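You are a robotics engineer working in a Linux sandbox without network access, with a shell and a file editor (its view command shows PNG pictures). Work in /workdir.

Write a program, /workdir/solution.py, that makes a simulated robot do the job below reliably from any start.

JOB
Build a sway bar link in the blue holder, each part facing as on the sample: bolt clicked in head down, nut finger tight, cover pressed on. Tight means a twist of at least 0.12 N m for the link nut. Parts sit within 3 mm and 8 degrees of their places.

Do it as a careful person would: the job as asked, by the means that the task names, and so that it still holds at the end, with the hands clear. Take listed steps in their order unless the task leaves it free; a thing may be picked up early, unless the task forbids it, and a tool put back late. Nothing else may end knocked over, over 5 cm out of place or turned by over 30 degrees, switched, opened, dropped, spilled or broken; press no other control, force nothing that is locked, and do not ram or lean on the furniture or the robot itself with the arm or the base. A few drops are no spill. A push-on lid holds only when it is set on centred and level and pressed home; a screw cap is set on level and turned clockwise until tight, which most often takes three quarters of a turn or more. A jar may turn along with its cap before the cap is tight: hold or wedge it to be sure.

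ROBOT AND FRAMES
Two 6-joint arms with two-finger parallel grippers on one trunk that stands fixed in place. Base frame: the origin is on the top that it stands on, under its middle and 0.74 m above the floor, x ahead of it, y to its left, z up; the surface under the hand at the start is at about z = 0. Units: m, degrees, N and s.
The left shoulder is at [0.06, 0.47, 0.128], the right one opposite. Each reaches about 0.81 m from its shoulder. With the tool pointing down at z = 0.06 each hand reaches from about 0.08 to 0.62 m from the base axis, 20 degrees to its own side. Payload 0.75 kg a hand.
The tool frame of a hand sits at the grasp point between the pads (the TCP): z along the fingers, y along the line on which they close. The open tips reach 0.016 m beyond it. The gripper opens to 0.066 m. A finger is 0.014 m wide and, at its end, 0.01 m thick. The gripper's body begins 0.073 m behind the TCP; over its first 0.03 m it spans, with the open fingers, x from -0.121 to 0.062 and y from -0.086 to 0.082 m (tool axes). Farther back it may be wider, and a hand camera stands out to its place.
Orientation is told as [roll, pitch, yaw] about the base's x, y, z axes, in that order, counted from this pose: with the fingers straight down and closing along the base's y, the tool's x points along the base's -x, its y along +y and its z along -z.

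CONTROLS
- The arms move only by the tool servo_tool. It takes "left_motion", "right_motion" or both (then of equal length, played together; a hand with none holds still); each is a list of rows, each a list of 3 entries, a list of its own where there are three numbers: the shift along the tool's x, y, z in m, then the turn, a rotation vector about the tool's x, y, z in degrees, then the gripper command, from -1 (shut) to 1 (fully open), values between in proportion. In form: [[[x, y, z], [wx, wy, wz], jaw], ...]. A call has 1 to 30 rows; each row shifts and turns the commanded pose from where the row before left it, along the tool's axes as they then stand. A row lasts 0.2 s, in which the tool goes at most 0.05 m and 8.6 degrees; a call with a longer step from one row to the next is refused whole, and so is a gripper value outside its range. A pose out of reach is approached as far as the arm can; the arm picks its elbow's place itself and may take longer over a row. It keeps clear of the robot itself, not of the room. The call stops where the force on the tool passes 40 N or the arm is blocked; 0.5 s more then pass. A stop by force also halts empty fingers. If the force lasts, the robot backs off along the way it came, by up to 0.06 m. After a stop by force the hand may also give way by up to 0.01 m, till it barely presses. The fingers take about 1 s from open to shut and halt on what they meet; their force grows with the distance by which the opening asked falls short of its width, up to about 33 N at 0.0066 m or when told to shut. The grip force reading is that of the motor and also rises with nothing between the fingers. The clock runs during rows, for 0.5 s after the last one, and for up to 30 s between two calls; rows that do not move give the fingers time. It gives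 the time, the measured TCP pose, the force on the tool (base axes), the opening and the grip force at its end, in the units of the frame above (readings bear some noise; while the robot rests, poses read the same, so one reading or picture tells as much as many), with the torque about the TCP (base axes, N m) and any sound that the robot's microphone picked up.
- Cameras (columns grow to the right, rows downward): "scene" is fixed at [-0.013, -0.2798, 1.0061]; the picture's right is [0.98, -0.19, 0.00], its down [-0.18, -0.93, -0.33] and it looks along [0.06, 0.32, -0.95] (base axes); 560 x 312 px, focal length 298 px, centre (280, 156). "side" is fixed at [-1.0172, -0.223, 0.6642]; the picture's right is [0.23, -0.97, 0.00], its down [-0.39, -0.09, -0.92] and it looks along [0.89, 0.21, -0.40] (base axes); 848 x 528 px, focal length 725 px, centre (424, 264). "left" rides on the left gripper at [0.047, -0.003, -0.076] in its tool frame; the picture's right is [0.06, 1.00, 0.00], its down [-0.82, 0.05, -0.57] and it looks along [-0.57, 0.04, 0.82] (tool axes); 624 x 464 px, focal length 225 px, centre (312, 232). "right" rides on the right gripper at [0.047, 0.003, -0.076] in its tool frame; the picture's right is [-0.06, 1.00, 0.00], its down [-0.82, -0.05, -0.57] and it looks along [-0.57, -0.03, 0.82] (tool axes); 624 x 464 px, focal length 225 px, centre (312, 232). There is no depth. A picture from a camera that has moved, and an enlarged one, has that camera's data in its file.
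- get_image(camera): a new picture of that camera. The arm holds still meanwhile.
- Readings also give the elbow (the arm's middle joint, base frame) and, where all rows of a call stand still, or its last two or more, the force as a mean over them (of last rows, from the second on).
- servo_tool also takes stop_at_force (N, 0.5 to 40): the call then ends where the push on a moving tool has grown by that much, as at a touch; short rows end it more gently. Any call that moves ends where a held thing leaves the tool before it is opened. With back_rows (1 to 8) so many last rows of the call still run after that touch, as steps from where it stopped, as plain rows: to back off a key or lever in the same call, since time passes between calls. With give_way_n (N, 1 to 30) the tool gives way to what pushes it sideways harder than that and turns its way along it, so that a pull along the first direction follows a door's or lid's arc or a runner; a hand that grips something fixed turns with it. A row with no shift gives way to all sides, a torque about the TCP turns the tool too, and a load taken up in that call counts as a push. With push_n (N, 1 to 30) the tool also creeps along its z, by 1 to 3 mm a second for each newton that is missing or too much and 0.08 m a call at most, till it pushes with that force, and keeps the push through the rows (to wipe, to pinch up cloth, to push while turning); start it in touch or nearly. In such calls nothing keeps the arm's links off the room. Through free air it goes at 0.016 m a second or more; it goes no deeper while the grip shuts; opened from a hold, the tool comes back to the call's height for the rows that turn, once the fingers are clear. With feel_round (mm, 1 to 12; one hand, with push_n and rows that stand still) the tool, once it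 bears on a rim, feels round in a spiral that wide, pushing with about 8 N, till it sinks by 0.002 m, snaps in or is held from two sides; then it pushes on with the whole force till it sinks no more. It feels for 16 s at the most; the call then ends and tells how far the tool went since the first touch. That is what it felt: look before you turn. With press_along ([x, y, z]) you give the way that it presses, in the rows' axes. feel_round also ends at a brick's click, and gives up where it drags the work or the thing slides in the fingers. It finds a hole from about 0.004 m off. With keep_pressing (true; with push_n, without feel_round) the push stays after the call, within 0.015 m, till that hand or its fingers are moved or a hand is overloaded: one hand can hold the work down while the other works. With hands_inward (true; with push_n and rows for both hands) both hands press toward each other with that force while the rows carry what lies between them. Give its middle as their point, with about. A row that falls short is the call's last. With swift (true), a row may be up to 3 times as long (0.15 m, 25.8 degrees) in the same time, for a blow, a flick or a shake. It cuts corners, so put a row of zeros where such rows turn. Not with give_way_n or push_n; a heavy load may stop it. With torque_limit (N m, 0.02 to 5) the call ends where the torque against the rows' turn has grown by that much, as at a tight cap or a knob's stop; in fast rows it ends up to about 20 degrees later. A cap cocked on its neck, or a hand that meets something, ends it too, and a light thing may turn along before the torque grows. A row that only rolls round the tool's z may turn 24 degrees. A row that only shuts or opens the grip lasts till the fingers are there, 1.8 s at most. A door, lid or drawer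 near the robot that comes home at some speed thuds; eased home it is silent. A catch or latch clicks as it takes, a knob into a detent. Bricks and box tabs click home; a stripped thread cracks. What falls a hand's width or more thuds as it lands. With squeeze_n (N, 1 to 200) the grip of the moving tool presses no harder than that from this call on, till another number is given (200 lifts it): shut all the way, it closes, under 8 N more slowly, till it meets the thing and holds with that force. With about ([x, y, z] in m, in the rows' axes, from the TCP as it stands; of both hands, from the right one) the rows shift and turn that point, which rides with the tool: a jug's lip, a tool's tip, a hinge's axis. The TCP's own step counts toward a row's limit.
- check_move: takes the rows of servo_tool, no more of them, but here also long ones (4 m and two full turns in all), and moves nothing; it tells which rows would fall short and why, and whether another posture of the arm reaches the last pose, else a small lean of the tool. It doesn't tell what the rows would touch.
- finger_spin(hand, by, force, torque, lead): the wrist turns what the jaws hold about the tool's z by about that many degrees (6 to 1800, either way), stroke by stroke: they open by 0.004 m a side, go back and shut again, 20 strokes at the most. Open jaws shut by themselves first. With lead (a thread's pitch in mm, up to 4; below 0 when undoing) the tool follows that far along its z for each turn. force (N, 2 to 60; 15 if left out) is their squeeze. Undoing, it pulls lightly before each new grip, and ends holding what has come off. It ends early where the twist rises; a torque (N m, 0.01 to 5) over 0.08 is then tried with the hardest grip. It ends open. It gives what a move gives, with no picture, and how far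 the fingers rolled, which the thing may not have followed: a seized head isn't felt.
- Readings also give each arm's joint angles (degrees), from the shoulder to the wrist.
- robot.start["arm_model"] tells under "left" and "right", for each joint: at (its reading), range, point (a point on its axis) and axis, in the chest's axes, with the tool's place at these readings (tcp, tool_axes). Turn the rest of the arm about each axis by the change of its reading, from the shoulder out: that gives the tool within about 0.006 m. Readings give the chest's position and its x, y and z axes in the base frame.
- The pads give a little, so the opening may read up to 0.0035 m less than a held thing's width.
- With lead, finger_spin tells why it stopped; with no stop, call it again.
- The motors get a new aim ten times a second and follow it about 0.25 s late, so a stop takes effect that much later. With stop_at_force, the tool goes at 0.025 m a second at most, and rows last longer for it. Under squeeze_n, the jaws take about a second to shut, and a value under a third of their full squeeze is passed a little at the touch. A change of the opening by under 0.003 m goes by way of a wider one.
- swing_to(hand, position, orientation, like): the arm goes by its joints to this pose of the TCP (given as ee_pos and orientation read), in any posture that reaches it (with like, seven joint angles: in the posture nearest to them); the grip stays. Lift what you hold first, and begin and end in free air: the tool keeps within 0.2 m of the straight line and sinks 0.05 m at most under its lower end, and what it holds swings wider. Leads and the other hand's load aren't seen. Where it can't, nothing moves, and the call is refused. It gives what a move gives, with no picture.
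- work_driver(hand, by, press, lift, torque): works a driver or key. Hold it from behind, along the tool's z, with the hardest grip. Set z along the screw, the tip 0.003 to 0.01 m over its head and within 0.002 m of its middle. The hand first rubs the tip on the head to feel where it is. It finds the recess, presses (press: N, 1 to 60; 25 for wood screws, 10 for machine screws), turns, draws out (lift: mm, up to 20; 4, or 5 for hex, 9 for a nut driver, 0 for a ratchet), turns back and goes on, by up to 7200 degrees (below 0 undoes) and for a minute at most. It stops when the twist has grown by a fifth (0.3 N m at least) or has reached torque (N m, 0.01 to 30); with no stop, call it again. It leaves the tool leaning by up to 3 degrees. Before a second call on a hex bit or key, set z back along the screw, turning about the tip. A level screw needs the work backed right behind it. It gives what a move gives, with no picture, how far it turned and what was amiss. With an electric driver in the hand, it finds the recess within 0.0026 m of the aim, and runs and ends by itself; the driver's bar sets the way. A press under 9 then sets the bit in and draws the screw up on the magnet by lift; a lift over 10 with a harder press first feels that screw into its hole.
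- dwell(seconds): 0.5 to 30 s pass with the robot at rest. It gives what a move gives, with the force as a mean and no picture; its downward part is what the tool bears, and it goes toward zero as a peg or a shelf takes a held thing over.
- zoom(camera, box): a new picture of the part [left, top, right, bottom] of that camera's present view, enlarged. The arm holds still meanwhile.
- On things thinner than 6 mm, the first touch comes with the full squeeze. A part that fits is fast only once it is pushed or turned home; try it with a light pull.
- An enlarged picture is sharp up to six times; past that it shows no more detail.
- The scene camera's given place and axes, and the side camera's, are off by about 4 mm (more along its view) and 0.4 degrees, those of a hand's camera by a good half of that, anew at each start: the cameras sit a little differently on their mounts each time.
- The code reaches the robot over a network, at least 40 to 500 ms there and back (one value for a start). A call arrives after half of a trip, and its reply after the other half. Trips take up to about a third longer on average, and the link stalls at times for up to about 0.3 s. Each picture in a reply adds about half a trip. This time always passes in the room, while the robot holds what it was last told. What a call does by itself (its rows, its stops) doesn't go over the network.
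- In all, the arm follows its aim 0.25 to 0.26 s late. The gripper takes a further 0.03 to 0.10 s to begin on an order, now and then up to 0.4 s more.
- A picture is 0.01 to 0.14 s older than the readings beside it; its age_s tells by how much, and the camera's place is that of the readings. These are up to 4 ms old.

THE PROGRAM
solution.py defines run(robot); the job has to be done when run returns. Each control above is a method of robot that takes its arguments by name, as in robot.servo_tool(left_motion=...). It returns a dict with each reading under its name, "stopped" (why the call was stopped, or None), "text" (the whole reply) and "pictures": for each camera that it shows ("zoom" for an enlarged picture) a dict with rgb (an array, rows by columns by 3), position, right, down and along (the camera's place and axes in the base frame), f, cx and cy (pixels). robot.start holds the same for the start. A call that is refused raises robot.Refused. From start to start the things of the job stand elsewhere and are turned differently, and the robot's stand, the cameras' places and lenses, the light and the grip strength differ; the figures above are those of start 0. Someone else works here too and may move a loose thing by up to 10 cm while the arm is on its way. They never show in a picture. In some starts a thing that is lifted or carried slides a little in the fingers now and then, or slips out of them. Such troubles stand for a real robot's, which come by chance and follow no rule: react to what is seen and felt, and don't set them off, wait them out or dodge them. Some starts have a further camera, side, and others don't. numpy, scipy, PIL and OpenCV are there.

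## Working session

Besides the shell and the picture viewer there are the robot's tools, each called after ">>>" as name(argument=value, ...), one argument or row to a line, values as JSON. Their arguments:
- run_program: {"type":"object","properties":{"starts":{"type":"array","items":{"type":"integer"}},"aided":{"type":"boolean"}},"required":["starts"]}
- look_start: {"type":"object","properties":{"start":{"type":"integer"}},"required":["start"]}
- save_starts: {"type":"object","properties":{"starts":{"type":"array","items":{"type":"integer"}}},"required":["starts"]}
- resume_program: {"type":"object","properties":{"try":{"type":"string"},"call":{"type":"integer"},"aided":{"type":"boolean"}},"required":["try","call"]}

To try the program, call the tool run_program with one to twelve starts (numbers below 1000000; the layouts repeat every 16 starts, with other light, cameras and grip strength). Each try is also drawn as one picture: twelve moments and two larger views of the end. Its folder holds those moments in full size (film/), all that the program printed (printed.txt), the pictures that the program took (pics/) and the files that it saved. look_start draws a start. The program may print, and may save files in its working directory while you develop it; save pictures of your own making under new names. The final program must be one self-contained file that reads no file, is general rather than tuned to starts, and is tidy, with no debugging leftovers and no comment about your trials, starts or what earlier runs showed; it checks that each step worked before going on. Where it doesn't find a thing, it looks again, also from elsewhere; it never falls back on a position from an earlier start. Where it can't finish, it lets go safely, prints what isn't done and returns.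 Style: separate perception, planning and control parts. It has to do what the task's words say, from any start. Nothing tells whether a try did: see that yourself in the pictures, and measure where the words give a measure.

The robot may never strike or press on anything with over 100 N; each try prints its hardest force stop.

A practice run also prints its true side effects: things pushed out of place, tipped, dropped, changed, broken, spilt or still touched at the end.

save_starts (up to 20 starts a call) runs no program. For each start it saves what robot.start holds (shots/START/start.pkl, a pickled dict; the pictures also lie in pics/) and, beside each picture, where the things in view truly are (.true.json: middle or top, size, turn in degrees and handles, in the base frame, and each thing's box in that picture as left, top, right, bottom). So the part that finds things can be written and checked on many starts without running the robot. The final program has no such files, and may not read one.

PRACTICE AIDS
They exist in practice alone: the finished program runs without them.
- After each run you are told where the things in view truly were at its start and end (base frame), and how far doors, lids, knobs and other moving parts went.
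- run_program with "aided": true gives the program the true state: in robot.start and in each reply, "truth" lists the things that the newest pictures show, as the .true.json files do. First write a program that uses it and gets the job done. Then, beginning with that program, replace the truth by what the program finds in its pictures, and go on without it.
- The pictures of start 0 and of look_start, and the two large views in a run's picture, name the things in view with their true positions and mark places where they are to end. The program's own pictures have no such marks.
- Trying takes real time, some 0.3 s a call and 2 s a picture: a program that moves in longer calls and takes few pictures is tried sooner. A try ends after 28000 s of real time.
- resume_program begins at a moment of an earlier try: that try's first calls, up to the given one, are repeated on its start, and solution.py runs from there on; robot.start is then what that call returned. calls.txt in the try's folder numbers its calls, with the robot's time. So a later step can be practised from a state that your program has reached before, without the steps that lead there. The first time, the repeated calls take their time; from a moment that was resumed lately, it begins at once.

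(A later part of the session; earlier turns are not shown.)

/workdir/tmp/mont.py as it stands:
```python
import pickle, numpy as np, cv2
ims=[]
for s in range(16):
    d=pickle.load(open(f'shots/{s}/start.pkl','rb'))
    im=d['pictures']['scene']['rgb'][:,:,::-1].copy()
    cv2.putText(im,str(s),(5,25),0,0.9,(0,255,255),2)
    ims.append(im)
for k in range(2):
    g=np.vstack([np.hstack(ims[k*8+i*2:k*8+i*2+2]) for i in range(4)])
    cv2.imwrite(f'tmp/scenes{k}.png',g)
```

```bash
cd /workdir; cat src/e_calib.py src/f_eyes.py src/i_scene.py src/j_plan.py
```

```text
# ======================================================================
# Perception: where the hands and cameras truly are, learnt from the pictures
# ======================================================================

class Unknown:
    """Some numbers that are to be estimated, with a first guess and how far it may be off."""

    def __init__(self, span, sigma, guess):
        self.span, self.sigma = span, np.array(sigma, float)
        self.guess = np.zeros(len(sigma)) + guess
        self.value = self.guess.copy()


class Sighting:
    """A pose that a camera saw: a fixture's, or without a place that of the camera's own fingertips."""

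    def __init__(self, view, fit, place, noise):
        self.source, self.q, self.told, self.place = view.source, view.q, view.told, place
        self.seen, self.score = fit.seen, fit.score
        self.weight = np.linalg.cholesky(np.linalg.inv(noise)).T


def standing(place):
    x, y, yaw = place.value
    return Pose(rot_z(yaw), (x, y, 0))


class Calibration:
    """Joint offsets, camera mounts and the fixtures' places, fitted to all sightings so far."""

    GATE = 6.0

    def __init__(self, start):
        self.unknowns, self.sightings, self.places, self.cover = [], [], {}, np.zeros((0, 0))
        self.told_mount = {side: told_pose(start, side).inv * View(start["pictures"][side]).told for side in SIDES}
        self.offsets = {side: self.unknown([1.6 * DEG] * 6) for side in SIDES}
        self.mounts = {side: self.unknown([4 * MM] * 3 + [0.25 * DEG] * 3) for side in SIDES}
        self.mounts["scene"] = self.unknown([6 * MM] * 3 + [0.5 * DEG] * 3)

    def unknown(self, sigma, guess=0.0):
        self.unknowns.append(Unknown(np.arange(len(sigma)) + len(self.cover), sigma, guess))
        self.cover = block_diag(self.cover, np.diag(np.square(sigma)))
        return self.unknowns[-1]

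    def slip(self, side):
        """True less read joint angles."""
        return self.offsets[side].value

    def tool(self, side, q):
        return tool_at(side, q + self.slip(side))

    def mount(self, side):
        return self.told_mount[side].nudged(self.mounts[side].value)

    def camera(self, view):
        if view.source in SIDES:
            return self.tool(view.source, view.q) * self.mount(view.source)
        return view.told.nudged(self.mounts[view.source].value)

    def adopt(self, view):
        """Give a view its camera's true pose."""
        if view.source in SIDES:
            view.q = joints_for(view.source, view.told * self.told_mount[view.source].inv)
        view.pose = self.camera(view)
        return view

    def landmark(self, name):
        return standing(self.places[name])

    def place_landmark(self, name, pose):
        self.places[name] = self.unknown([30 * MM, 30 * MM, 10 * DEG], (pose.p[0], pose.p[1], pose.yaw))

    def slope(self, function, source, place=None):
        """A function's value, and its derivative by the unknowns of a camera and a place."""
        here = function()
        slope = np.zeros((len(here), len(self.cover)))
        for unknown in filter(None, (self.offsets.get(source), self.mounts[source], place)):
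            for k, column in enumerate(unknown.span):
                unknown.value[k] += 1e-6
                slope[:, column] = (function() - here) / 1e-6
                unknown.value[k] -= 1e-6
        return here, slope

    def miss(self, sighting):
        def function():
            if sighting.place is None:
                return (self.mount(sighting.source) * sighting.seen).p
            return (self.camera(sighting) * sighting.seen).minus(standing(sighting.place))
        return self.slope(function, sighting.source, sighting.place)

    def doubt(self, view, name):
        """How far (m) a fixture may lie from where the view's camera expects it."""
        _, slope = self.slope(lambda: self.camera(view).inv(self.landmark(name).p), view.source, self.places[name])
        return float(np.sqrt(np.linalg.eigvalsh(slope @ self.cover @ slope.T)[-1]))

    def learn(self, view, fit, name=None):
        """Take in a fit of a fixture, or of the fingertips, unless it is at odds with all else."""
        if name is None:
            noise = np.eye(3) * (0.3 * MM) ** 2
        else:
            ray = np.r_[fit.pose.p - view.pose.p, 0, 0, 0]
            scale, tilt = np.array((0.008, 1.0 * DEG) if name == "holder" else (0.003, 0.2 * DEG)) * max(1, 2.5 * norm(ray))
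            noise = (np.linalg.inv(fit.information + spread(0.1, 1.0)) + np.outer(ray, ray) * scale ** 2
                     + np.linalg.inv(spread(0.35 * MM, tilt, 0.2 * DEG)))
        sighting = Sighting(view, fit, self.places.get(name), noise)
        miss, slope = self.miss(sighting)
        surprise = np.sqrt(miss @ np.linalg.solve(slope @ self.cover @ slope.T + noise, miss))
        self.last = (surprise, miss)
        if surprise > self.GATE:
            poorer = [s for s in self.sightings if s.source == view.source and s.place is sighting.place
                      and s.score < fit.score - 0.1]
            self.sightings = [s for s in self.sightings if s not in poorer]
            if poorer:
                self.solve()
            return bool(poorer) and self.learn(view, fit, name)
        self.sightings.append(sighting)
        self.solve()
        view.pose = self.camera(view)
        return True

    def solve(self):
        prior = np.concatenate([unknown.sigma for unknown in self.unknowns]) ** -2
        for turn in range(3):
            information = np.diag(prior)
            pull = prior * np.concatenate([unknown.guess - unknown.value for unknown in self.unknowns])
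            for sighting in self.sightings:
                miss, slope = (sighting.weight @ x for x in self.miss(sighting))
                trust = 1.0 if turn == 0 and sighting is self.sightings[-1] else 1 / (1 + miss @ miss / 25)
                information = information + trust * slope.T @ slope
                pull -= trust * slope.T @ miss
            self.cover = np.linalg.inv(information)
            step = self.cover @ pull
            for unknown in self.unknowns:
                unknown.value += step[unknown.span]


# ======================================================================
# Perception: taking pictures
# ======================================================================

def corners(shape, pose):
    return pose(np.array(np.meshgrid(*zip(shape.low, shape.high))).reshape(3, -1).T)


class Eyes:
    """Takes pictures and gives them their cameras' true poses."""

    def __init__(self, robot, calibration, hands):
        self.robot, self.calibration, self.hands = robot, calibration, hands
        self.lenses = {name: View(picture, name) for name, picture in robot.start["pictures"].items()}

    def lens(self, camera):
        """The camera's whole view as it is placed now, for telling what it would show."""
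        view = self.lenses[camera]
        view.q = self.hands[camera].q if camera in SIDES else None
        view.pose = self.calibration.camera(view)
        return self.masked(view)

    def masked(self, view):
        if view.source in SIDES:
            tool, mask = self.calibration.tool(view.source, view.q), np.zeros(view.blind.shape, np.uint8)
            for finger in fingers(self.hands[view.source].width).solids:
                outline = view.pixels(tool([a + share * (b - a) for a, b in finger.lines[:4] for share in (0.1, 1)]))
                cv2.fillConvexPoly(mask, cv2.convexHull(outline.astype(np.int32)), 1)
            view.blind = cv2.dilate(mask, np.ones((5, 5))) > 0
        return view

    def whole(self, camera):
        picture = self.robot.get_image(camera=camera)["pictures"][camera]
        return self.masked(self.calibration.adopt(View(picture, camera)))

    def enlarged(self, camera, box):
        picture = self.robot.zoom(camera=camera, box=[int(round(x)) for x in box])["pictures"]["zoom"]
        return self.masked(self.calibration.adopt(View(picture, camera)))

    def at(self, camera, points, margin):
        """An enlarged picture that holds the points, with a margin (m) around them."""
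        lens = self.lens(camera)
        uv = np.clip(lens.pixels(points), 0, lens.size)
        extent = np.ptp(uv, axis=0) + 2 * margin / lens.pixel_size(np.mean(points, axis=0))
        half = np.clip((extent / lens.size).max(), 1 / 6, 1) * lens.size / 2
        middle = np.clip((uv.min(0) + uv.max(0)) / 2, half, lens.size - half)
        return self.enlarged(camera, np.r_[middle - half, middle + half])

    def mosaic(self, camera, points, detail):
        """Enlarged pictures, joined to one that holds the points at so many m a pixel."""
        lens = self.whole(camera)
        gain = float(np.clip(lens.pixel_size(np.mean(points, axis=0)) / detail, 1, 6))
        uv = np.clip(lens.pixels(points), 0, lens.size)
        low, high, tile = np.floor(uv.min(0)), np.ceil(uv.max(0)), np.round(lens.size / gain)
        wanted = np.zeros(lens.size[::-1], np.uint8)
        cv2.fillConvexPoly(wanted, cv2.convexHull(uv.astype(np.int32)), 1)
        canvas = np.zeros((*np.round((high - low) * gain).astype(int)[::-1], 3), np.uint8)
        filled, centre = np.zeros(canvas.shape[:2], bool), (lens.centre - low) * gain
        for top in np.arange(low[1], high[1] - 2, tile[1] - 1):
            used = np.flatnonzero(wanted[int(top):int(top + tile[1])].any(0))
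            for left in np.arange(used[0], used[-1] - 2, tile[0] - 1):
                corner = np.minimum((left, top), lens.size - tile)
                view = self.enlarged(camera, np.r_[corner, corner + tile])
                scale = lens.f * gain / view.f
                warp = np.c_[np.eye(2) * scale, centre - 0.5 - scale * (view.centre - 0.5)]
                covered = cv2.warpAffine(np.ones(view.blind.shape, np.float32), warp, canvas.shape[1::-1]) > 0.99
                (u0, v0), (u1, v1) = corner.astype(int), (corner + tile).astype(int)
                exposure = lens.rgb[v0:v1, u0:u1].mean((0, 1)) / np.maximum(view.rgb.mean((0, 1)), 1)
                even = np.clip(view.rgb * exposure, 0, 255).astype(np.uint8)
                canvas[covered] = cv2.warpAffine(even, warp, canvas.shape[1::-1])[covered]
                filled |= covered
        told = lens.told
        view = View(dict(rgb=canvas, f=lens.f * gain, cx=centre[0], cy=centre[1], position=told.p,
                         right=told.R[:, 0], down=told.R[:, 1], along=told.R[:, 2]), camera)
        self.masked(self.calibration.adopt(view)).blind |= ~filled
        return view


# ======================================================================
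# Perception: what is known of the things on the table
# ======================================================================

BOLT_SEAT = 0.023
BOLT_TOP = BOLT_SEAT + 2 * BOLT.half


class Part:
    def __init__(self, kind, pose, doubt, peg=None):
        self.kind, self.pose, self.doubt, self.peg = kind, pose, doubt, peg
        self.examined = False

    def blocks(self):
        if self.kind is BOLT:
            return [Block(self.pose, (5 * MM, BOLT.half), self.doubt, "bolt"),
                    Block(self.pose * Pose(None, (0, 0, 3.2 * MM - BOLT.half)), (9.3 * MM, 3.2 * MM), self.doubt, "head")]
        return [Block(self.pose, (self.kind.radius, self.kind.half), self.doubt, self.kind.name)]


class Scene:
    """The fixtures, the parts that wait, the parts that are mounted, and whatever else is in the way."""

    def __init__(self, calibration):
        self.calibration = calibration
        self.fixtures, self.emptied = set(), set()
        self.sample, self.clutter = None, []
        self.table = np.zeros(PLAN.shape[:2], bool)
        self.parts, self.stack = [], []

    def fixture(self, name):
        return self.calibration.landmark(name)

    def waiting(self, kind):
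        return [part for part in self.parts if part.kind is kind]

    def lacks(self, kind):
        return len(self.waiting(kind)) + sum(part.kind is kind for part in self.stack) < kind.count

    def floor(self, point):
        """The height of the table or plate under a point."""
        for name in self.fixtures:
            if (np.abs(self.fixture(name).inv(point)[:2]) < FIXTURES[name].high[:2]).all():
                return 8 * MM if name == "holder" else 9 * MM
        return 0.0

    def on_table(self, point, margin=0.0):
        cell = np.round((point[:2] - PLAN[0, 0]) / CELL).astype(int)
        low, high = cell - int(margin / CELL), cell + int(margin / CELL) + 1
        return (low >= 0).all() and (high <= self.table.shape).all() and self.table[low[0]:high[0], low[1]:high[1]].all()

    def fixed_blocks(self):
        blocks = ROBOT_BLOCKS + OUTSKIRTS + [Block(pose, half, 2 * MM, "clutter") for pose, half in self.clutter]
        if self.sample is not None:
            blocks += [column(self.sample, 0.058, 0, 0.022, 0, "sample"), column(self.sample, 0.018, 0, 0.19, 6 * MM, "sample")]
        for name in self.fixtures:
            pose, half = self.fixture(name), FIXTURES[name].high[:2]
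            blocks.append(Block(pose, np.r_[half, self.floor(pose.p)], 0, name))
            blocks += [column(pose(np.array([x, y, 0]) * MM), r * MM, 0, top * MM, 0, "peg") for x, y, r, top in STUDS[name]]
        return blocks

    def blocks(self, but=()):
        return [TABLE] + self.fixed_blocks() + [b for part in self.parts + self.stack if part not in but for b in part.blocks()]

    def masks(self, view):
        """The view's colours, with the robot's own fixed parts blanked out."""
        view.blind |= silhouette(view, POLE, Pose())
        for shoulder in SHOULDER.values():
            view.blind |= silhouette(view, ARM_FOOT, Pose(None, flat(shoulder)))
        return colour_masks(view)

    def note_fixtures(self, view):
        masks = self.masks(view)
        fits = find_boards(view, masks) if not self.fixtures >= {"bolt board", "nut board"} else {}
        if "holder" not in self.fixtures:
            fits["holder"] = find_holder(view, masks)
        for name, fit in fits.items():
            if fit and fit.score > 0.33 and name not in self.fixtures:
                self.calibration.place_landmark(name, fit.pose)
                if self.calibration.learn(view, fit, name):
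                    self.fixtures.add(name)

    def note_surroundings(self, view):
        masks = self.masks(view)
        seen = cv2.findNonZero((self.table | find_table(view, masks)).astype(np.uint8))
        if seen is not None:
            self.table = cv2.fillConvexPoly(np.zeros(self.table.shape, np.uint8), cv2.convexHull(seen), 1) > 0
        sample = find_sample(view, masks, [self.fixture(name) for name in self.fixtures - {"holder"}])
        if sample is not None:
            self.sample = sample
        for pose, half in find_clutter(view, masks, self.table):
            known = [box for box in self.clutter if norm(box[0].p - pose.p) < 0.03]
            if self.floor(pose.p) == 0 and all(norm(half) > 0.9 * norm(box[1]) for box in known):
                self.clutter = [box for box in self.clutter if not any(box is k for k in known)] + [(pose, half)]

    def expect_pegged_parts(self):
        self.parts = [part for part in self.parts if part.peg is None]
        for name in self.fixtures:
            self.parts += [Part(kind, self.fixture(name) * place, 1.5 * MM, (name, k))
                           for k, (kind, place) in enumerate(PEGGED[name]) if (name, k) not in self.emptied]

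    def forget(self, part):
        self.parts.remove(part)
        self.emptied.add(part.peg)

    def note_parts(self, view, kinds=KINDS):
        """Bring the list of waiting parts up to date with a view."""
        masks = self.masks(view)
        background = masks["table"] | masks["wood"] | masks["blue"]
        taken = np.zeros_like(view.blind) if self.sample is None else silhouette(view, SAMPLE, Pose(None, self.sample))
        for part in self.stack:
            taken |= silhouette(view, part.kind.shape, part.pose)
        taken = cv2.dilate(taken.astype(np.uint8), disc(3)) > 0
        for kind in kinds:
            plain = kind in (BUSHING, COVER, SPACER)
            for part in self.waiting(kind) if plain else []:
                outline = silhouette(view, kind.shape, part.pose)
                if outline.any() and view.shows(part.pose.p, 8) and background[outline].mean() > 0.8:
                    self.forget(part)
            if plain or self.lacks(kind):
                self.note_kind(view, masks[kind.colour] & ~taken, kind)

    def note_kind(self, view, mask, kind):
        solid, found = [block for block in self.fixed_blocks() if block.name not in FIXTURES], []
        for pixel, way in blobs(view, mask, kind):
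            point = view.at_height(pixel, 0.02)
            misses = [(norm(view.pixels(part.pose.p) - pixel) * view.pixel_size(part.pose.p), part) for part in self.parts]
            if not self.on_table(point) or any(miss < (5 if part.kind is kind else 10) * MM for miss, part in misses):
                continue
            poses = resting_poses(view, kind, pixel, self.floor, way)
            if max(colour_match(view, mask, kind.shape, pose) for pose in poses[:2]) < 0.25:
                continue
            fit = best_fit(view, kind, poses, height=2 * MM)
            match = colour_match(view, mask, kind.shape, fit.pose)
            self.seen.append((kind.name, fit.pose.p, round(fit.score, 2), round(match, 2)))
            if fit.score > 0.33 and match > 0.4 and min(block.distance(fit.pose.p) for block in solid) > 0:
                found.append((fit.score + match, fit.pose))
        for _, pose in sorted(found, key=lambda x: -x[0])[:kind.count]:
            twin = [part for part in self.waiting(kind) if norm(part.pose.p - pose.p) < 0.8 * kind.width]
            if not any(norm(part.pose.p - pose.p) < 4 * MM for part in twin):
                for part in twin:
                    self.forget(part)
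                self.parts.append(Part(kind, pose, 3 * MM))

    seen = []


# ======================================================================
# Planning: where the hands go
# ======================================================================

PARKED = {side: Pose(grip_axes(0), (0.27, SHOULDER[side][1], 0.28)) for side in SIDES}
YAWS = np.arange(-180, 180, 10) * DEG
HOVER = 45 * MM
PAD_X = 2 * MM
FLOORS = {"table", *FIXTURES}
HOLDS = {WASHER: (0, 6), BUSHING: (0, 7), SPACER: (-8, 8), BOLT: (70, 8), NUT: (0, 2.5), COVER: (0, 4)}


class Stuck(Exception):
    """A step of the job cannot be done as things stand."""


def other(side):
    return SIDES[side == "left"]


def waist_toward(side, point):
    way = point - SHOULDER[side]
    return float(np.arctan2(way[1], way[0]))


class Grasp:
    """How a hand takes a part: the fingertips reach by bite past a point that lies so far up the part's axis."""

    def __init__(self, side, part, up, R, lean, clearance, hold=None):
        self.side, self.part, self.up, self.R, self.lean, self.clearance = side, part, up, R, lean, clearance
        self.along, self.bite = (x * MM for x in hold or HOLDS[part.kind])
        self.gap, self.cost = 0.0, 0.0

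    @property
    def pinch(self):
        return np.array([PAD_X, 0, TIP_Z - self.bite])

    @property
    def tool(self):
        return Pose(self.R, self.part.pose.p + self.along * self.up - self.R @ self.pinch)

    @property
    def opening(self):
        return self.part.kind.width + 2 * self.clearance

    def backed(self, distance):
        return self.tool.moved(-distance * self.R[:, 2])

    def clear_floor(self, floor):
        tips = self.tool([(x, y * self.opening / 2, TIP_Z) for x in (-3.5 * MM, 8 * MM) for y in (-1, 1)])
        self.bite -= max(0.0, floor + 1.8 * MM - tips[:, 2].min()) / max(-self.R[2, 2], 0.3)

    def rate(self, space, q):
        """Set the least gap on the way in, and a cost that grows as room gets scarce and the wrist is wound up."""
        self.gap = space.gap([self.backed(d) for d in (0, 8 * MM, 20 * MM, HOVER)])
        if self.gap > 0:
            tall = Space(space.side, [b for b in space.blocks if b.name not in FLOORS], space.balls)
            room = min(tall.gap([self.backed(d) for d in (0, 12 * MM)]), 14 * MM) + 0.8 * self.clearance
            self.cost = (20 * MM - room) / (5 * MM) + (q[5] / 2.2) ** 2 + abs(self.lean) + 0.3 / max(q[4], 0.1)


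class Planner:
    def __init__(self, scene, hands):
        self.scene, self.hands = scene, hands

    def balls(self, width, load=None):
        return np.vstack([gripper_balls(width)] + ([part_balls(load.kind, load.pose)] if load else []))

    def space(self, side, width=None, load=None, but=(), alone=False):
        """The room of an arm whose fingers are so far apart and hold the load; alone, as if the other were parked."""
        far = self.hands[other(side)]
        q = joints_for(far.side, PARKED[far.side]) if alone else far.true_joints
        tool = tool_at(far.side, q)
        arm = [Cloud(placed(self.balls(far.width, far.load), tool), 5 * MM, "other hand"),
               Cloud(arm_balls(far.side, q, tool.p - HAND_LENGTH * tool.axis), 10 * MM, "other arm")]
        width = self.hands[side].width if width is None else width
        return Space(side, self.scene.blocks(but) + arm, self.balls(width, load))

    def route(self, hand, goal, berth=20 * MM, but=()):
        space = self.space(hand.side, hand.width, hand.load, but)
        target = space.reach(goal)
        path = None if target is None else space.route(hand.true_joints, target, berth)
        if path is None:
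            raise Stuck(f"the {hand.side} arm finds no free way")
        return path

    def lookout(self, side, point, turn, pitch, distance, berth):
        """A pose from which the hand's camera sees a point, turned about so far from the arm's own way."""
        space, poses = self.space(side, alone=True), []
        for change in np.array([0, 15, -15, 30, -30, 50, -50, 70, -70]) * DEG:
            R = grip_axes(waist_toward(side, point) + turn + change, pitch)
            for back, more in ((0.03, 0), (0.0, 0), (0.06, 0), (0.03, 0.04), (0.03, -0.03), (0.1, 0), (0.0, 0.08)):
                poses.append(Pose(R, point - back * unit(flat(point - SHOULDER[side])) - R[:, 2] * (distance + more)))
        return next((pose for pose in poses if space.gap([pose]) > berth), None)

    def grasps(self, side, part, up, leans=(0,), hold=None):
        """Free ways to grasp a part, best first. up is the end of its axis that the tool comes from, but for the lean."""
        kind = part.kind
        level = pose_along(up, part.pose.p).R if kind is not NUT else turn_onto(part.pose.axis, up) @ part.pose.R
        turns = np.arange(-180, 180, 60) * DEG + 30 * DEG if kind is NUT else YAWS
        found = []
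        for clearance in (7 * MM, 4 * MM):
            space = self.space(side, kind.width + 2 * clearance, but=[part], alone=True)
            space.blocks = [b for b in space.blocks if norm(b.pose.p - part.pose.p) < b.reach + 0.5]
            for lean in leans:
                for turn in turns:
                    grasp = Grasp(side, part, up, level @ grip_axes(turn, lean), lean, clearance, hold)
                    grasp.clear_floor(self.scene.floor(part.pose.p))
                    q = space.reach(grasp.tool)
                    if q is not None and grasp.bite > 1.4 * MM:
                        grasp.rate(space, q)
                        found += [grasp] * (grasp.gap > 0)
        return sorted(found, key=lambda grasp: grasp.cost)
```

```bash
cd /workdir; cat src/g_detect.py src/h_space.py; cat dev/vl.py dev/mont.py dev/ed.py dev/x4.py dev/mk.sh
```

```text
# ======================================================================
# Perception: finding things in a view
# ======================================================================

TABLE_COLOUR = np.array([0.28, 0.47, 0.53], np.float32)
CELL = 2 * MM
PLAN = np.stack(np.meshgrid(np.arange(-0.25, 0.45, CELL), np.arange(-0.45, 0.45, CELL), indexing="ij"), -1)


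def disc(radius):
    return cv2.getStructuringElement(cv2.MORPH_ELLIPSE, (2 * int(max(radius, 1)) + 1,) * 2)


def silhouette(view, shape, pose):
    mask = np.zeros(view.blind.shape, np.uint8)
    for solid in shape.solids:
        points = pose(solid.edges(pose.inv(view.pose.p), 10 * MM)[0])
        points = points[view.pose.inv(points)[:, 2] > 0.03]
        if len(points) > 2:
            cv2.fillConvexPoly(mask, cv2.convexHull(np.clip(view.pixels(points), -2e4, 2e4).astype(np.int32)), 1)
    return mask > 0


def colour_masks(view):
    """Which pixels have the colours of the table and of the things on it, once the table's is made the usual one."""
    smooth = cv2.GaussianBlur(view.rgb.astype(np.float32), (0, 0), 0.7)
    red, green, blue = cv2.split(smooth)
    teal = (green > 1.15 * red + 3) & (blue > 1.1 * red + 3) & (blue < 1.33 * green) & ~view.blind
    table = np.median(smooth[teal], axis=0) if teal.sum() > 500 else 255 * TABLE_COLOUR
    hue, strength, value = cv2.split(cv2.cvtColor(smooth * (TABLE_COLOUR / table), cv2.COLOR_RGB2HSV))
    masks = {"table": (np.abs(hue - 193) < 11) & (strength > 0.3) & (value > 0.2),
             "blue": (hue > 205) & (hue < 238) & (strength > 0.26) & (value > 0.3),
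             "wood": (hue > 26) & (hue < 46) & (strength > 0.27) & (strength < 0.6),
             "red": ((hue < 15) | (hue > 340)) & (strength > 0.45) & (value > 0.12),
             "yellow": (hue > 42) & (hue < 60) & (strength > 0.6) & (value > 0.45),
             "gold": (hue < 85) & ((hue > 45) & (strength > 0.33) | (hue > 35) & (strength > 0.56)),
             "black": (value < 0.35) & ((strength < 0.33) | (value < 0.2)),
             "steel": (strength < 0.22) & (value > 0.3),
             "pale": (strength < 0.3) & (value > 0.6)}
    return {name: mask & ~view.blind for name, mask in masks.items()}


def colour_match(view, mask, shape, pose):
    """How well a mask fills a shape's outline and leaves the border around it empty, 1 at best."""
    inside = silhouette(view, shape, pose)
    border = (cv2.dilate(inside.astype(np.uint8), disc(4 * MM / view.pixel_size(pose.p))) > 0) & ~inside & ~view.blind
    inside &= ~view.blind
    return float(mask[inside].mean() - 0.7 * mask[border].mean()) if inside.any() and border.any() else 0.0


def from_above(view, mask, z):
    """A mask of the picture as it falls on the plan of the table, for things at a height."""
    points = np.dstack([PLAN, np.full(PLAN.shape[:2], z)])
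    uv = (view.pixels(points) - 0.5).astype(np.float32)
    return cv2.remap(mask.astype(np.float32), uv[..., 0], uv[..., 1], cv2.INTER_LINEAR)


def best_slabs(own, table, shape, count):
    """Poses at which a rectangular plate best covers its own colour with the table around it."""
    half = shape.high[:2] / CELL
    span = np.arange(-int(norm(half)) - 8, int(norm(half)) + 9)
    cells = np.stack(np.meshgrid(span, span, indexing="ij"), -1)
    best, best_yaw = np.full(own.shape, -9.0), np.zeros(own.shape)
    for yaw in np.arange(0, 180, 5) * DEG:
        beyond = (np.abs(cells @ rot_z(yaw)[:2, :2]) - half).max(-1)
        inside, ring = beyond < 0, (beyond > 1) & (beyond < 7)
        kernel = (inside / inside.sum() - 0.7 * ring / ring.sum()).astype(np.float32)
        score = cv2.filter2D(own - table, -1, kernel, borderType=cv2.BORDER_CONSTANT)
        best_yaw[score > best], best = yaw, np.maximum(best, score)
    found = []
    for _ in range(count):
        cell = np.unravel_index(best.argmax(), best.shape)
        if best[cell] > 0.75:
            found.append(Pose(rot_z(best_yaw[cell]), np.r_[PLAN[cell], 0]))
        best[np.linalg.norm(PLAN - PLAN[cell], axis=-1) < 2 * min(shape.high[:2])] = -9
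    return found


def fit_flat(view, shape, pose, reach=8 * MM):
    """Fit a shape that stands level at a known height."""
    loose = view.source in SIDES
    return locate(view, shape, pose, spread((0.02, 0.02, 0.01 if loose else 0.002), (2 if loose else 0.3) * DEG, 5 * DEG),
                  reach, keep=2)


def find_holder(view, masks):
    slabs = best_slabs(from_above(view, masks["blue"], 0.008), from_above(view, masks["table"], 0), HOLDER, 3)
    return max((fit_flat(view, HOLDER, pose) for pose in slabs), key=lambda fit: fit.score, default=None)


def find_boards(view, masks):
    """Fits of the parts boards by name; what stands on the pegs tells which is which, and which way round."""
    def pegs_match(pose):
        return sum(colour_match(view, masks[kind.colour], kind.shape, pose * place) for kind, place in SHARED_PEGS)

    def own_score(name, pose):
        shape, place = (BOLT_CUP, Pose()) if name == "bolt board" else (NUT.shape, PEGGED[name][-1][1])
        return fit_edges(view, shape, pose * place, spread(0.7 * MM, 0.5 * DEG), (1.5, 1.2)).score

    found = {}
    for slab in best_slabs(from_above(view, masks["wood"], 0.009), from_above(view, masks["table"], 0), BOARD, 2):
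        slab = fit_flat(view, BOARD, slab).pose
        pose = max((slab, slab * Pose(rot_z(np.pi))), key=pegs_match)
        site = pose * PEGGED["nut board"][-1][1]
        if view.shows(site.p) and pegs_match(pose) > 0.6:
            nut = colour_match(view, masks["steel"], NUT.shape, site)
            name = "nut board" if own_score("nut board", pose) + nut > own_score("bolt board", pose) + 0.25 else "bolt board"
            find_boards.votes.append(np.array([pegs_match(pose), pegs_match(pose * Pose(rot_z(np.pi))), nut, own_score("nut board", pose), own_score("bolt board", pose)]))
            fit = fit_edges(view, FIXTURES[name], pose, spread(2 * MM, 0.5 * DEG), (2, 1.2))
            if fit.score > 0.3:
                found[name] = fit
    return found


find_boards.votes = []


def find_sample(view, masks, boards):
    """The sample's foot: a wooden square under a column with red bushings and a yellow cover."""
    def share(mask, z, radius):
        kernel = disc(radius / CELL).astype(np.float32)
        return cv2.filter2D(from_above(view, mask, z), -1, kernel / kernel.sum())
    wood = masks["wood"].copy()
    for board in boards:
        wood &= ~silhouette(view, BOARD, board)
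    foot = share(wood | masks["red"] | masks["gold"], 0.02, 0.038) - share(masks["table"], 0.02, 0.038)
    stack = sum(share(masks[colour], z, 0.008) for colour, z in (("red", 0.05), ("red", 0.15), ("yellow", 0.18)))
    score = foot + 0.4 * stack + 0.3 * share(masks["table"], 0, 0.08)
    cell = np.unravel_index(score.argmax(), score.shape)
    find_sample.score = (score[cell], foot[cell], stack[cell])
    return np.r_[PLAN[cell], 0] if foot[cell] > 0.45 and stack[cell] > 0.8 else None


def find_table(view, masks):
    """Cells of the plan that the view shows to be the table's top."""
    return cv2.morphologyEx((from_above(view, masks["table"], 0) > 0.5).astype(np.uint8), cv2.MORPH_OPEN, disc(3)) > 0


def find_clutter(view, masks, table):
    """Boxes around pale things on the table that have no part in the job, such as the sign."""
    pale = ((from_above(view, masks["pale"], 0.02) > 0.5) & table).astype(np.uint8)
    pale = cv2.morphologyEx(cv2.morphologyEx(pale, cv2.MORPH_CLOSE, disc(4)), cv2.MORPH_OPEN, disc(5))
    boxes = []
    for outline in cv2.findContours(pale, cv2.RETR_EXTERNAL, cv2.CHAIN_APPROX_SIMPLE)[0]:
        middle, size, turn = cv2.minAreaRect(outline[:, 0, ::-1].astype(np.float32))
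        middle = PLAN[0, 0] + np.array(middle) * CELL
        if norm(middle) > 0.08 and max(size) * CELL > 0.05:
            boxes.append((Pose(rot_z(turn * DEG), np.r_[middle, 0.024]), np.r_[np.array(size) * CELL / 2 + 3 * MM, 0.024]))
    return boxes


def blobs(view, mask, kind):
    """(pixel, way across the table) of patches of a mask that are about as large as a part."""
    ground = view.at_height(view.size / 2, 0) if view.ray(view.size / 2)[2] < -0.3 else view.pose(0.3 * UP)
    scale = view.pixel_size(ground)
    mask = cv2.morphologyEx(mask.astype(np.uint8), cv2.MORPH_CLOSE, disc(1.5 * MM / scale))
    if kind is SPACER:
        mask &= 1 - cv2.dilate(cv2.morphologyEx(mask, cv2.MORPH_OPEN, disc(0.018 / scale)), disc(2 * MM / scale))
    mask = cv2.morphologyEx(mask, cv2.MORPH_OPEN, disc((3 if kind is SPACER else 0.7) * MM / scale))
    found = []
    for outline in cv2.findContours(mask, cv2.RETR_EXTERNAL, cv2.CHAIN_APPROX_SIMPLE)[0]:
        middle, size, turn = cv2.minAreaRect(outline)
        point = view.at_height(middle, 0.015)
        extent = np.array(size) * view.pixel_size(point)
        if view.ray(middle)[2] < -0.2 and 0.45 * kind.width < extent.min() and extent.max() < 1.6 * kind.shape.size:
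            along = heading(turn * DEG + (size[1] > size[0]) * np.pi / 2)[:2]
            found.append((np.array(middle) + 0.5, unit(view.at_height(middle + 3 * along, 0.015) - point)))
    return found


def resting_poses(view, kind, pixel, floor, way=None):
    """The ways that a part seen at a pixel may lie; floor gives the height of what is under a point."""
    poses = []
    for tilt, height in kind.rests:
        point = view.at_height(pixel, height * MM)
        point = view.at_height(pixel, height * MM + floor(point))
        if tilt % 180 == 0:
            ways = [heading(0)]
        elif way is not None and kind.half > 2 * kind.radius:
            ways = [way] if kind.two_ended else [way, -way]
        else:
            ways = [heading(a * DEG) for a in range(0, 180 if kind.two_ended else 360, 45)]
        poses += [pose_along(np.cos(tilt * DEG) * UP + np.sin(tilt * DEG) * w, point) for w in ways]
    return [pose * Pose(rot_z(a * DEG)) for pose in poses for a in ((0, 20, 40) if kind is NUT else (0,))]


def best_fit(view, kind, poses, hiders=(), height=4 * MM, tilt=12 * DEG):
    """The best fit of a part from several first guesses."""
    def refine(pose, anchor, scatters):
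        prior = spread((0.01, 0.01, height), tilt, 20 * DEG, anchor.axis)
        return fit_edges(view, kind.shape, pose, prior, scatters, hiders, anchor)
    rough = max(3.0, 1.5 * MM / view.pixel_size(poses[0].p))
    first = sorted(((refine(pose, pose, (rough, 0.6 * rough, 2)), pose) for pose in poses), key=lambda x: -x[0].score)
    fits = [refine(fit.pose, anchor, (0.6 * rough, 0.4 * rough + 1, 2, 1.5, 1.2)) for fit, anchor in first[:5]]
    best_fit.all = fits
    return max(fits, key=lambda fit: fit.score)


# ======================================================================
# Planning: free space, and routes through it
# ======================================================================

class Block:
    """A box, or with two half sizes (radius, half length) a cylinder, that is kept clear of by a berth."""

    def __init__(self, pose, half, berth=0.0, name=""):
        self.pose, self.half, self.berth, self.name = pose, np.array(half, float), berth, name
        self.reach = norm(self.half) + berth

    def distance(self, points):
        q = np.abs((points - self.pose.p) @ self.pose.R)
        if len(self.half) == 2:
            q = np.stack([np.hypot(q[..., 0], q[..., 1]), q[..., 2]], -1)
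        q = q - self.half
        return np.linalg.norm(np.maximum(q, 0), axis=-1) + np.minimum(q.max(-1), 0) - self.berth


class Cloud:
    """Balls (x, y, z, radius) that are kept clear of like a block."""

    def __init__(self, balls, berth, name):
        self.balls, self.berth, self.name = balls, berth, name
        self.pose = Pose(None, balls[:, :3].mean(0))
        self.reach = (np.linalg.norm(balls[:, :3] - self.pose.p, axis=1) + balls[:, 3]).max() + berth

    def distance(self, points):
        return (cdist(points, self.balls[:, :3]) - self.balls[:, 3]).min(1) - self.berth


def column(at, radius, low, high, berth=0.0, name=""):
    return Block(Pose(None, (at[0], at[1], (low + high) / 2)), (radius, (high - low) / 2), berth, name)


ROBOT_BLOCKS = [Block(Pose(rot_y(-20 * DEG), (-0.103, 0, 0.377)), (0.017, 0.3), 4 * MM, "pole"),
                column((0, 0), 0.05, 0, 0.05, 2 * MM, "pole foot"), column((0, 0), 0.042, 0, 0.085, 2 * MM, "pole mount"),
                column((0, 0), 0.03, 0, 0.112, 2 * MM, "pole socket")]
for shoulder in SHOULDER.values():
    ROBOT_BLOCKS += [column(shoulder, 0.062, 0, 0.16, 4 * MM, "turret"),
                     column(shoulder, 0.105, 0, 0.02, 0, "arm foot"),
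                     Block(Pose(None, (shoulder[0] - 0.13, shoulder[1], 0.035)), (0.07, 0.05, 0.035), 4 * MM, "arm box")]
OUTSKIRTS = [Block(Pose(None, (x, y, 0.13)), (0.1, 0.25, 0.14), name="outskirts")
             for x, y in ((0.56, -0.2), (0.56, 0.2), (0.51, -0.67), (-0.36, -0.2), (-0.36, 0.2))]
TABLE = Block(Pose(None, (0, 0, -0.5)), (2, 2, 0.5), name="table")


def finger_balls():
    """Balls (x, y, z, radius) that fill a shut gripper's finger on the +y side."""
    balls = []
    for h in (1, 3, 6, 10, 15, 21, 28, 36, 46, 58, 72):
        inner, outer = 0.07 * h, min(2.2 + 0.42 * h, 31)
        r = (outer - inner) / 2
        low, high = max(-3.2 - 0.4 * h, -29) + r, min(8 + 0.3 * h, 29) - r
        balls += [(x, inner + r, 16.7 - h, r) for x in np.linspace(low, high, 3)]
    return np.array(balls) * MM


FINGER_BALLS = finger_balls()
BODY_BALLS = np.array([(x, y, -86, 17) for x in (-8, 8) for y in range(-70, 71, 20)]
                      + [(51, 0, -82, 13), (34, 0, -90, 12), (-96, 0, -102, 26), (-78, 0, -115, 26), (-45, 0, -122, 22)]
                      + [(0, 0, z, 30) for z in (-125, -160, -200)]) * MM


def gripper_balls(width):
    finger = FINGER_BALLS + [0, width / 2, 0, 0]
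    return np.vstack([finger, finger * [1, -1, 1, 1], BODY_BALLS])


def part_balls(kind, pose):
    """Balls that fill a part."""
    if kind is BOLT:
        balls = [(0, 0, z, 5) for z in range(-72, 80, 8)] + [(*heading(k)[:2] * 6, -78.8, 3.2) for k in np.arange(6) * 60 * DEG]
    else:
        radius, half = kind.radius / MM, kind.half / MM
        r = min(0.6 * radius, half)
        balls = [(*heading(a)[:2] * (radius - r), z, r) for a in np.arange(8) * 45 * DEG
                 for z in np.unique(np.linspace(r - half, half - r, int(half / r) + 1))]
    return placed(np.array(balls) * MM, pose)


def placed(balls, pose):
    return np.c_[pose(balls[:, :3]), balls[:, 3]]


def arm_balls(side, q, wrist):
    elbow, share = elbow_at(side, q), np.linspace(0, 1, 8)[:, None]
    links = np.vstack([wrist + share * (elbow - wrist), elbow + 0.6 * share[1::2] * (SHOULDER[side] - elbow)])
    return np.c_[links, np.full(len(links), 0.036)]


class Space:
    """The room that one arm has, with the balls that its hand and what it holds fill."""

    def __init__(self, side, blocks, balls):
        self.side, self.blocks, self.balls = side, blocks, balls

    def gaps(self, tools, joints=None):
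        """For each tool pose the least distance to a block."""
        balls = np.array([placed(self.balls, tool) for tool in tools])
        if joints is not None:
            arms = [arm_balls(self.side, q, tool.p - HAND_LENGTH * tool.axis) for q, tool in zip(joints, tools)]
            balls = np.concatenate([balls, arms], 1)
        centres, radii = balls[..., :3], balls[..., 3]
        least = np.full(len(tools), 0.05)
        for block in self.blocks:
            near = np.linalg.norm(centres - block.pose.p, axis=-1) < block.reach + radii + 0.05
            if near.any():
                np.minimum.at(least, near.nonzero()[0], block.distance(centres[near]) - radii[near])
        return least

    def gap(self, tools):
        """The least distance along some tool poses; below zero where the arm cannot take one of them."""
        joints = [self.reach(tool) for tool in tools]
        return -1.0 if any(q is None for q in joints) else float(self.gaps(tools, joints).min())

    def reach(self, tool):
        q = joints_for(self.side, tool)
        usable = q is not None and (q > SAFE_LOW).all() and (q < SAFE_HIGH).all()
        return q if usable else None

    def passable(self, a, b, wanted):
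        steps = int(stride(a, b) / (8 * MM)) + 2
        joints = np.linspace(a, b, steps)
        return all((self.gaps([tool_at(self.side, q) for q in part], part) >= wanted(part)).all()
                   for part in (joints[::5], joints))

    def route(self, start, goal, berth=20 * MM):
        """Joint waypoints from start to goal that keep the berth, but for as near as the two ends lie."""
        ends = np.array([start, goal])
        end_gaps = self.gaps([tool_at(self.side, q) for q in ends], ends)

        def wanted(joints):
            away = np.array([stride(joints, end) for end in ends])
            return np.minimum(berth, (end_gaps[:, None] - 1.5 * MM + 0.1 * away).min(0))

        def free(a, b):
            return self.passable(a, b, wanted)

        if free(start, goal):
            return [start, goal]
        path = self.grow_trees(start, goal, free)
        return path and shortened(path, free)

    def grow_trees(self, start, goal, free):
        chance = np.random.default_rng(0)
        trees = [[[start]], [[goal]]]
        for turn in range(500):
            mine, other = trees[turn % 2], trees[1 - turn % 2]
            aim = self.sample(chance, start, goal, min(1.0, 0.3 + turn / 80))
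            if aim is None:
                continue
            branch = min(mine, key=lambda path: stride(path[-1], aim))
            share = min(1.0, chance.choice([0.04, 0.1, 0.3]) / max(stride(branch[-1], aim), 1e-9))
            aim = branch[-1] + share * (aim - branch[-1])
            if free(branch[-1], aim):
                mine.append(branch + [aim])
                for far in sorted(other, key=lambda path: stride(path[-1], aim))[:2]:
                    if free(aim, far[-1]):
                        path = mine[-1] + far[::-1]
                        return path[::-1] if turn % 2 else path
        return None

    def sample(self, chance, start, goal, width):
        """A posture with the tool over the work area, somewhere about the way from start to goal."""
        tool = tool_at(self.side, start + chance.uniform(-0.1, 1.1) * (goal - start))
        point = np.clip(tool.p + width * chance.normal(size=3) * [0.12, 0.12, 0.05] + 0.05 * UP,
                        (-0.15, -0.45, 0.06), (0.36, 0.45, 0.33))
        upright = turn_onto(tool.axis, unit(tool.axis - chance.uniform(0, 2) * UP)) @ tool.R
        return self.reach(Pose(rot_z(width * chance.normal() * 60 * DEG) @ upright, point))


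SAFE_LOW = np.maximum(JOINT_LOW + 7 * DEG, np.array([-180, -180, 24, -100, 15, -180]) * DEG)
SAFE_HIGH = JOINT_HIGH - np.array([7, 5, 5, 75, 5, 7]) * DEG
LEVERS = np.array([0.45, 0.45, 0.35, 0.2, 0.2, 0.12])


def stride(a, b):
    """About how far (m) the hand's parts move between two postures."""
    return np.linalg.norm((a - b) * LEVERS, axis=-1)


def shortened(path, free):
    for _ in range(2):
        dense = [path[0]] + [a + share * (b - a) for a, b in zip(path, path[1:]) for share in (0.33, 0.67, 1)]
        path, k = [dense[0]], 0
        while k < len(dense) - 1:
            k = next((j for j in range(len(dense) - 1, k + 1, -1) if free(dense[k], dense[j])), k + 1)
            path.append(dense[k])
        path.reverse()
    return path
import pickle,glob,sys,json,time
import os
for _f in sorted(os.listdir('/workdir/src')):
    if _f.endswith('.py'): exec(compile(open('/workdir/src/'+_f).read(),_f,'exec'))
from mont import mont
np.set_printoptions(precision=2,suppress=True,linewidth=200)
_L={}
def log(run):
    if run not in _L: _L[run]={e['n']:e for e in pickle.load(open(f'/workdir/runs/{run}/log.pkl','rb'))}
    return _L[run]
def view(run,n):
    c=dict(list(log(run)[n]['r']['cams'].values())[0]);c['rgb']=cv2.imread(f'/workdir/runs/{run}/im_{n:04d}.png')[:,:,::-1]
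    return View(c,log(run)[n]['args']['camera'])
def draw(v,items,k=2,crop=True,hiders=()):
    im=cv2.resize(v.rgb[:,:,::-1],None,fx=k,fy=k,interpolation=cv2.INTER_CUBIC);U=[]
    for sh,po in items:
        P,uv,n=visible_edges(v,sh,po,hiders);U.append(uv)
        for u in uv: cv2.circle(im,tuple(int(round((x*k-0.5)*16)) for x in u),14,(0,255,0),-1,cv2.LINE_AA,4)
    if crop and len(np.vstack(U)):
        U=np.vstack(U)*k;c=(U.min(0)+U.max(0))/2;r=max((U.max(0)-U.min(0)).max()*0.58,30)
        im=cv2.getRectSubPix(im,(int(2*r),int(2*r)),tuple(map(float,c)))
    return im
def shapefit(make,x0,obs,free,prior=None,sc=(5,3,2,1.5,1.2,1.2)):
    """obs: list of [view,pose]; make(dict)->Shape"""
    x=dict(x0)
    for s in sc:
        sh=make(x);Js=[];n=len(free);rows=[]
        for i,o in enumerate(obs):
            v,po=o[:2];P,uv,nr=visible_edges(v,sh,po,spacing=3);f,w=find_edges(v,uv,nr,s)
            J=np.zeros((len(P),n+6*len(obs)));J[:,n+6*i:n+6*i+6]=edge_jacobian(v,P,nr,po.p)
            for j,k in enumerate(free):
                y=dict(x);y[k]+=0.02;P2,uv2,n2=visible_edges(v,make(y),po,spacing=3)
                from scipy.spatial import cKDTree
                d,ix=cKDTree(np.c_[P2,n2*0.002]).query(np.c_[P,nr*0.002])
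                dd=((uv2[ix]-uv)*(nr+n2[ix])/2).sum(1)/0.02;dd[d>0.0006]=0;dd[np.abs(dd)>2*v.f/v.pose.inv(po.p)[2]*MM]=0;J[:,j]=dd
            rows.append((J,f,w))
        J,f,w=(np.concatenate(z) for z in zip(*rows));st=np.zeros(J.shape[1])
        pr=np.diag(np.r_[np.ones(n)*3,np.tile([1e3,1e3,1e3,100,100,100],len(obs))])
        for _ in range(8):
            W=w/(1+((f-J@st)/(0.6*s))**2)**2;H=J.T@(J*W[:,None])+pr;st=np.linalg.solve(H,J.T@(W*f))
        for j,k in enumerate(free): x[k]+=st[j]
        for i,o in enumerate(obs): o[1]=o[1].nudged(st[n+6*i:n+6*i+6])
    sd=np.sqrt(np.diag(np.linalg.inv(H)))[:n]
    print({k:(round(float(x[k]),2),round(float(s),2)) for k,s in zip(free,sd)},'score',np.mean(w*np.exp(-0.5*(f-J@st)**2)))
    return x
def heat(v,po,rmax,z0,z1,st=0.1,rmin=3):
    a=np.linspace(0,2*np.pi,90,endpoint=False);rs=np.arange(rmin,rmax,st);zs=np.arange(z0,z1,st)
    b=cv2.GaussianBlur(v.tone,(0,0),0.8);gx,gy=(cv2.Sobel(b,cv2.CV_32F,*d)/8 for d in ((1,0),(0,1)));g=np.sqrt((gx**2+gy**2).sum(2));g=(g/(g+0.3)).astype(np.float32)
    H=[]
    for z in zs:
        P=np.stack([rs[:,None]*np.cos(a),rs[:,None]*np.sin(a),np.full((len(rs),len(a)),z)],-1)*MM
        uv=(v.pixels(po(P))-0.5).astype(np.float32);H.append(cv2.remap(g,uv[...,0],uv[...,1],cv2.INTER_LINEAR).mean(1))
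    H=np.array(H);pk=np.argwhere(H==cv2.dilate(H,np.ones((9,7))));pk=pk[np.argsort(-H[pk[:,0],pk[:,1]])][:10]
    return H,[(round(float(rs[j]),2),round(float(zs[i]),2),round(float(H[i,j]),2)) for i,j in pk]
def pv(run,n):
    c=json.load(open(f'/workdir/runs/{run}/pics/{n}.json'));c['rgb']=cv2.imread(f'/workdir/runs/{run}/pics/{n}.png')[:,:,::-1];return View(c)
def truth(s):
    T={}
    for f in glob.glob(f'/workdir/shots/{s%16}/pics/*.true.json'):
        for t in json.load(open(f))['things']: T[(t['name'],tuple(t['centre']))]=t
    return list(T.values())

def start(s): return pickle.load(open(f'/workdir/shots/{s}/start.pkl','rb'))
def tboards(s):
    o={}
    for t in truth(s):
        if t['name']=='bolt board': o['bolt board']=Pose(rot_z(t['yaw']*DEG),t['centre'][:2]+[0])
        if t['name']=='link nut':
            R=rot_z((t['yaw']+180)*DEG);o['nut board']=Pose(R,flat(t['centre'])-R@np.array([-0.03,0.065,0]))
    return o
def mosaic(run):
    c=pickle.load(open(f'/workdir/runs/{run}/mosaic.pkl','rb'));c['rgb']=cv2.imread(f'/workdir/runs/{run}/mosaic.png')[:,:,::-1];v=View(c,'scene');v.blind=v.rgb.max(2)==0;return v
def note(*a): print(*a)
_src=open('/workdir/dev/xlib.py').read()
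exec(_src[_src.index('def _named'):_src.index('def checkpoint')]);LOG=None
def restore(run,n): return _U(open('/workdir/runs/%s/ck_%04d.pkl'%(run,n),'rb')).load()
import sys,cv2,numpy as np
def mont(files,out,cols=3,w=520,labels=None):
    ims=[]
    for i,f in enumerate(files):
        im=cv2.imread(f) if isinstance(f,str) else f
        im=cv2.resize(im,(w,int(w*im.shape[0]/im.shape[1])),interpolation=cv2.INTER_AREA)
        cv2.putText(im,labels[i] if labels else (f.split('/')[-1][:-4] if isinstance(f,str) else str(i)),(4,16),0,0.5,(0,255,255),1);ims.append(im)
    H=max(i.shape[0] for i in ims);ims=[np.pad(i,((0,H-i.shape[0]),(0,0),(0,0))) for i in ims]
    while len(ims)%cols: ims.append(np.zeros_like(ims[0]))
    cv2.imwrite(out,np.vstack([np.hstack(ims[i:i+cols]) for i in range(0,len(ims),cols)]))
if __name__=='__main__': mont(sys.argv[3:],'/workdir/tmp/a.png',int(sys.argv[1]),int(sys.argv[2]))
def sub(f,a,b,n=1):
    f='/workdir/src/'+f;s=open(f).read();assert a in s,(f,a);assert n==0 or s.count(a)==n,(f,a,s.count(a));open(f,'w').write(s.replace(a,b))
def redef(f,start,new,end=None):
    """replace from the line starting with `start` up to the next def/class at the same or lower indent"""
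    import re
    f='/workdir/src/'+f;s=open(f).read();assert s.count(start)==1,(f,start,s.count(start));i=s.index(start);ind=len(start)-len(start.lstrip())
    m=re.search(r'\n\n+(?= {0,%d}\S)'%ind,s[i:]);j=i+m.start()+1 if m else len(s)
    open(f,'w').write(s[:i]+new.lstrip('\n')+s[j:])
def main(robot):
    rig=Rig(robot);rig.draw_back();sc=rig.scene
    v=rig.eyes.mosaic('scene',WORK_AREA,0.75*MM)
    cv2.imwrite('mosaic.png',v.rgb[:,:,::-1]);pickle.dump(dict(f=v.f,cx=v.centre[0],cy=v.centre[1],position=v.told.p,right=v.told.R[:,0],down=v.told.R[:,1],along=v.told.R[:,2]),open('mosaic.pkl','wb'))
    sc.note_fixtures(v);sc.note_surroundings(v);sc.expect_pegged_parts();note(sc.fixtures)
    for h in rig.hands.values():
        rig.calibrate(h);rig.park(h)
        c=rig.calibration;note(c.slip(h.side)/DEG,c.mounts[h.side].value*np.repeat([1000,1/DEG],3))
    rig.calibration.adopt(v);sc.expect_pegged_parts();sc.note_parts(v)
    for p in sc.parts: note(p.kind.name,p.pose.p*1000,p.peg)
    note({k:sc.fixture(k).p*1000 for k in sc.fixtures})
    checkpoint(rig,'calibrated')
#!/bin/bash
cd /workdir/dev; (echo "import os;os.environ['OPENBLAS_NUM_THREADS']='1'"; cat ../src/*.py xlib.py $@) > ../solution.py; python3 -m pyflakes ../solution.py 2>/dev/null | grep -v 'imported but' ; python3 -c "import ast;ast.parse(open('../solution.py').read())"
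```

```bash
cd /workdir/runs/012_start29; python3 ../../dev/mont.py 3 520 im_0049.png im_0052.png im_0058.png im_0059.png im_0060.png im_0061.png; cat calls.txt | tail -15 | cut -c1-200
```

```text
47 121.6 s servo_tool
48 125.8 s servo_tool
49 126.3 s zoom
50 128.4 s servo_tool
51 129.5 s servo_tool
52 130.0 s zoom
53 131.9 s servo_tool
54 133.1 s servo_tool
55 134.2 s servo_tool
56 136.1 s servo_tool
57 137.9 s servo_tool
58 138.4 s get_image
59 139.2 s zoom
60 140.0 s zoom
61 140.7 s zoom
```

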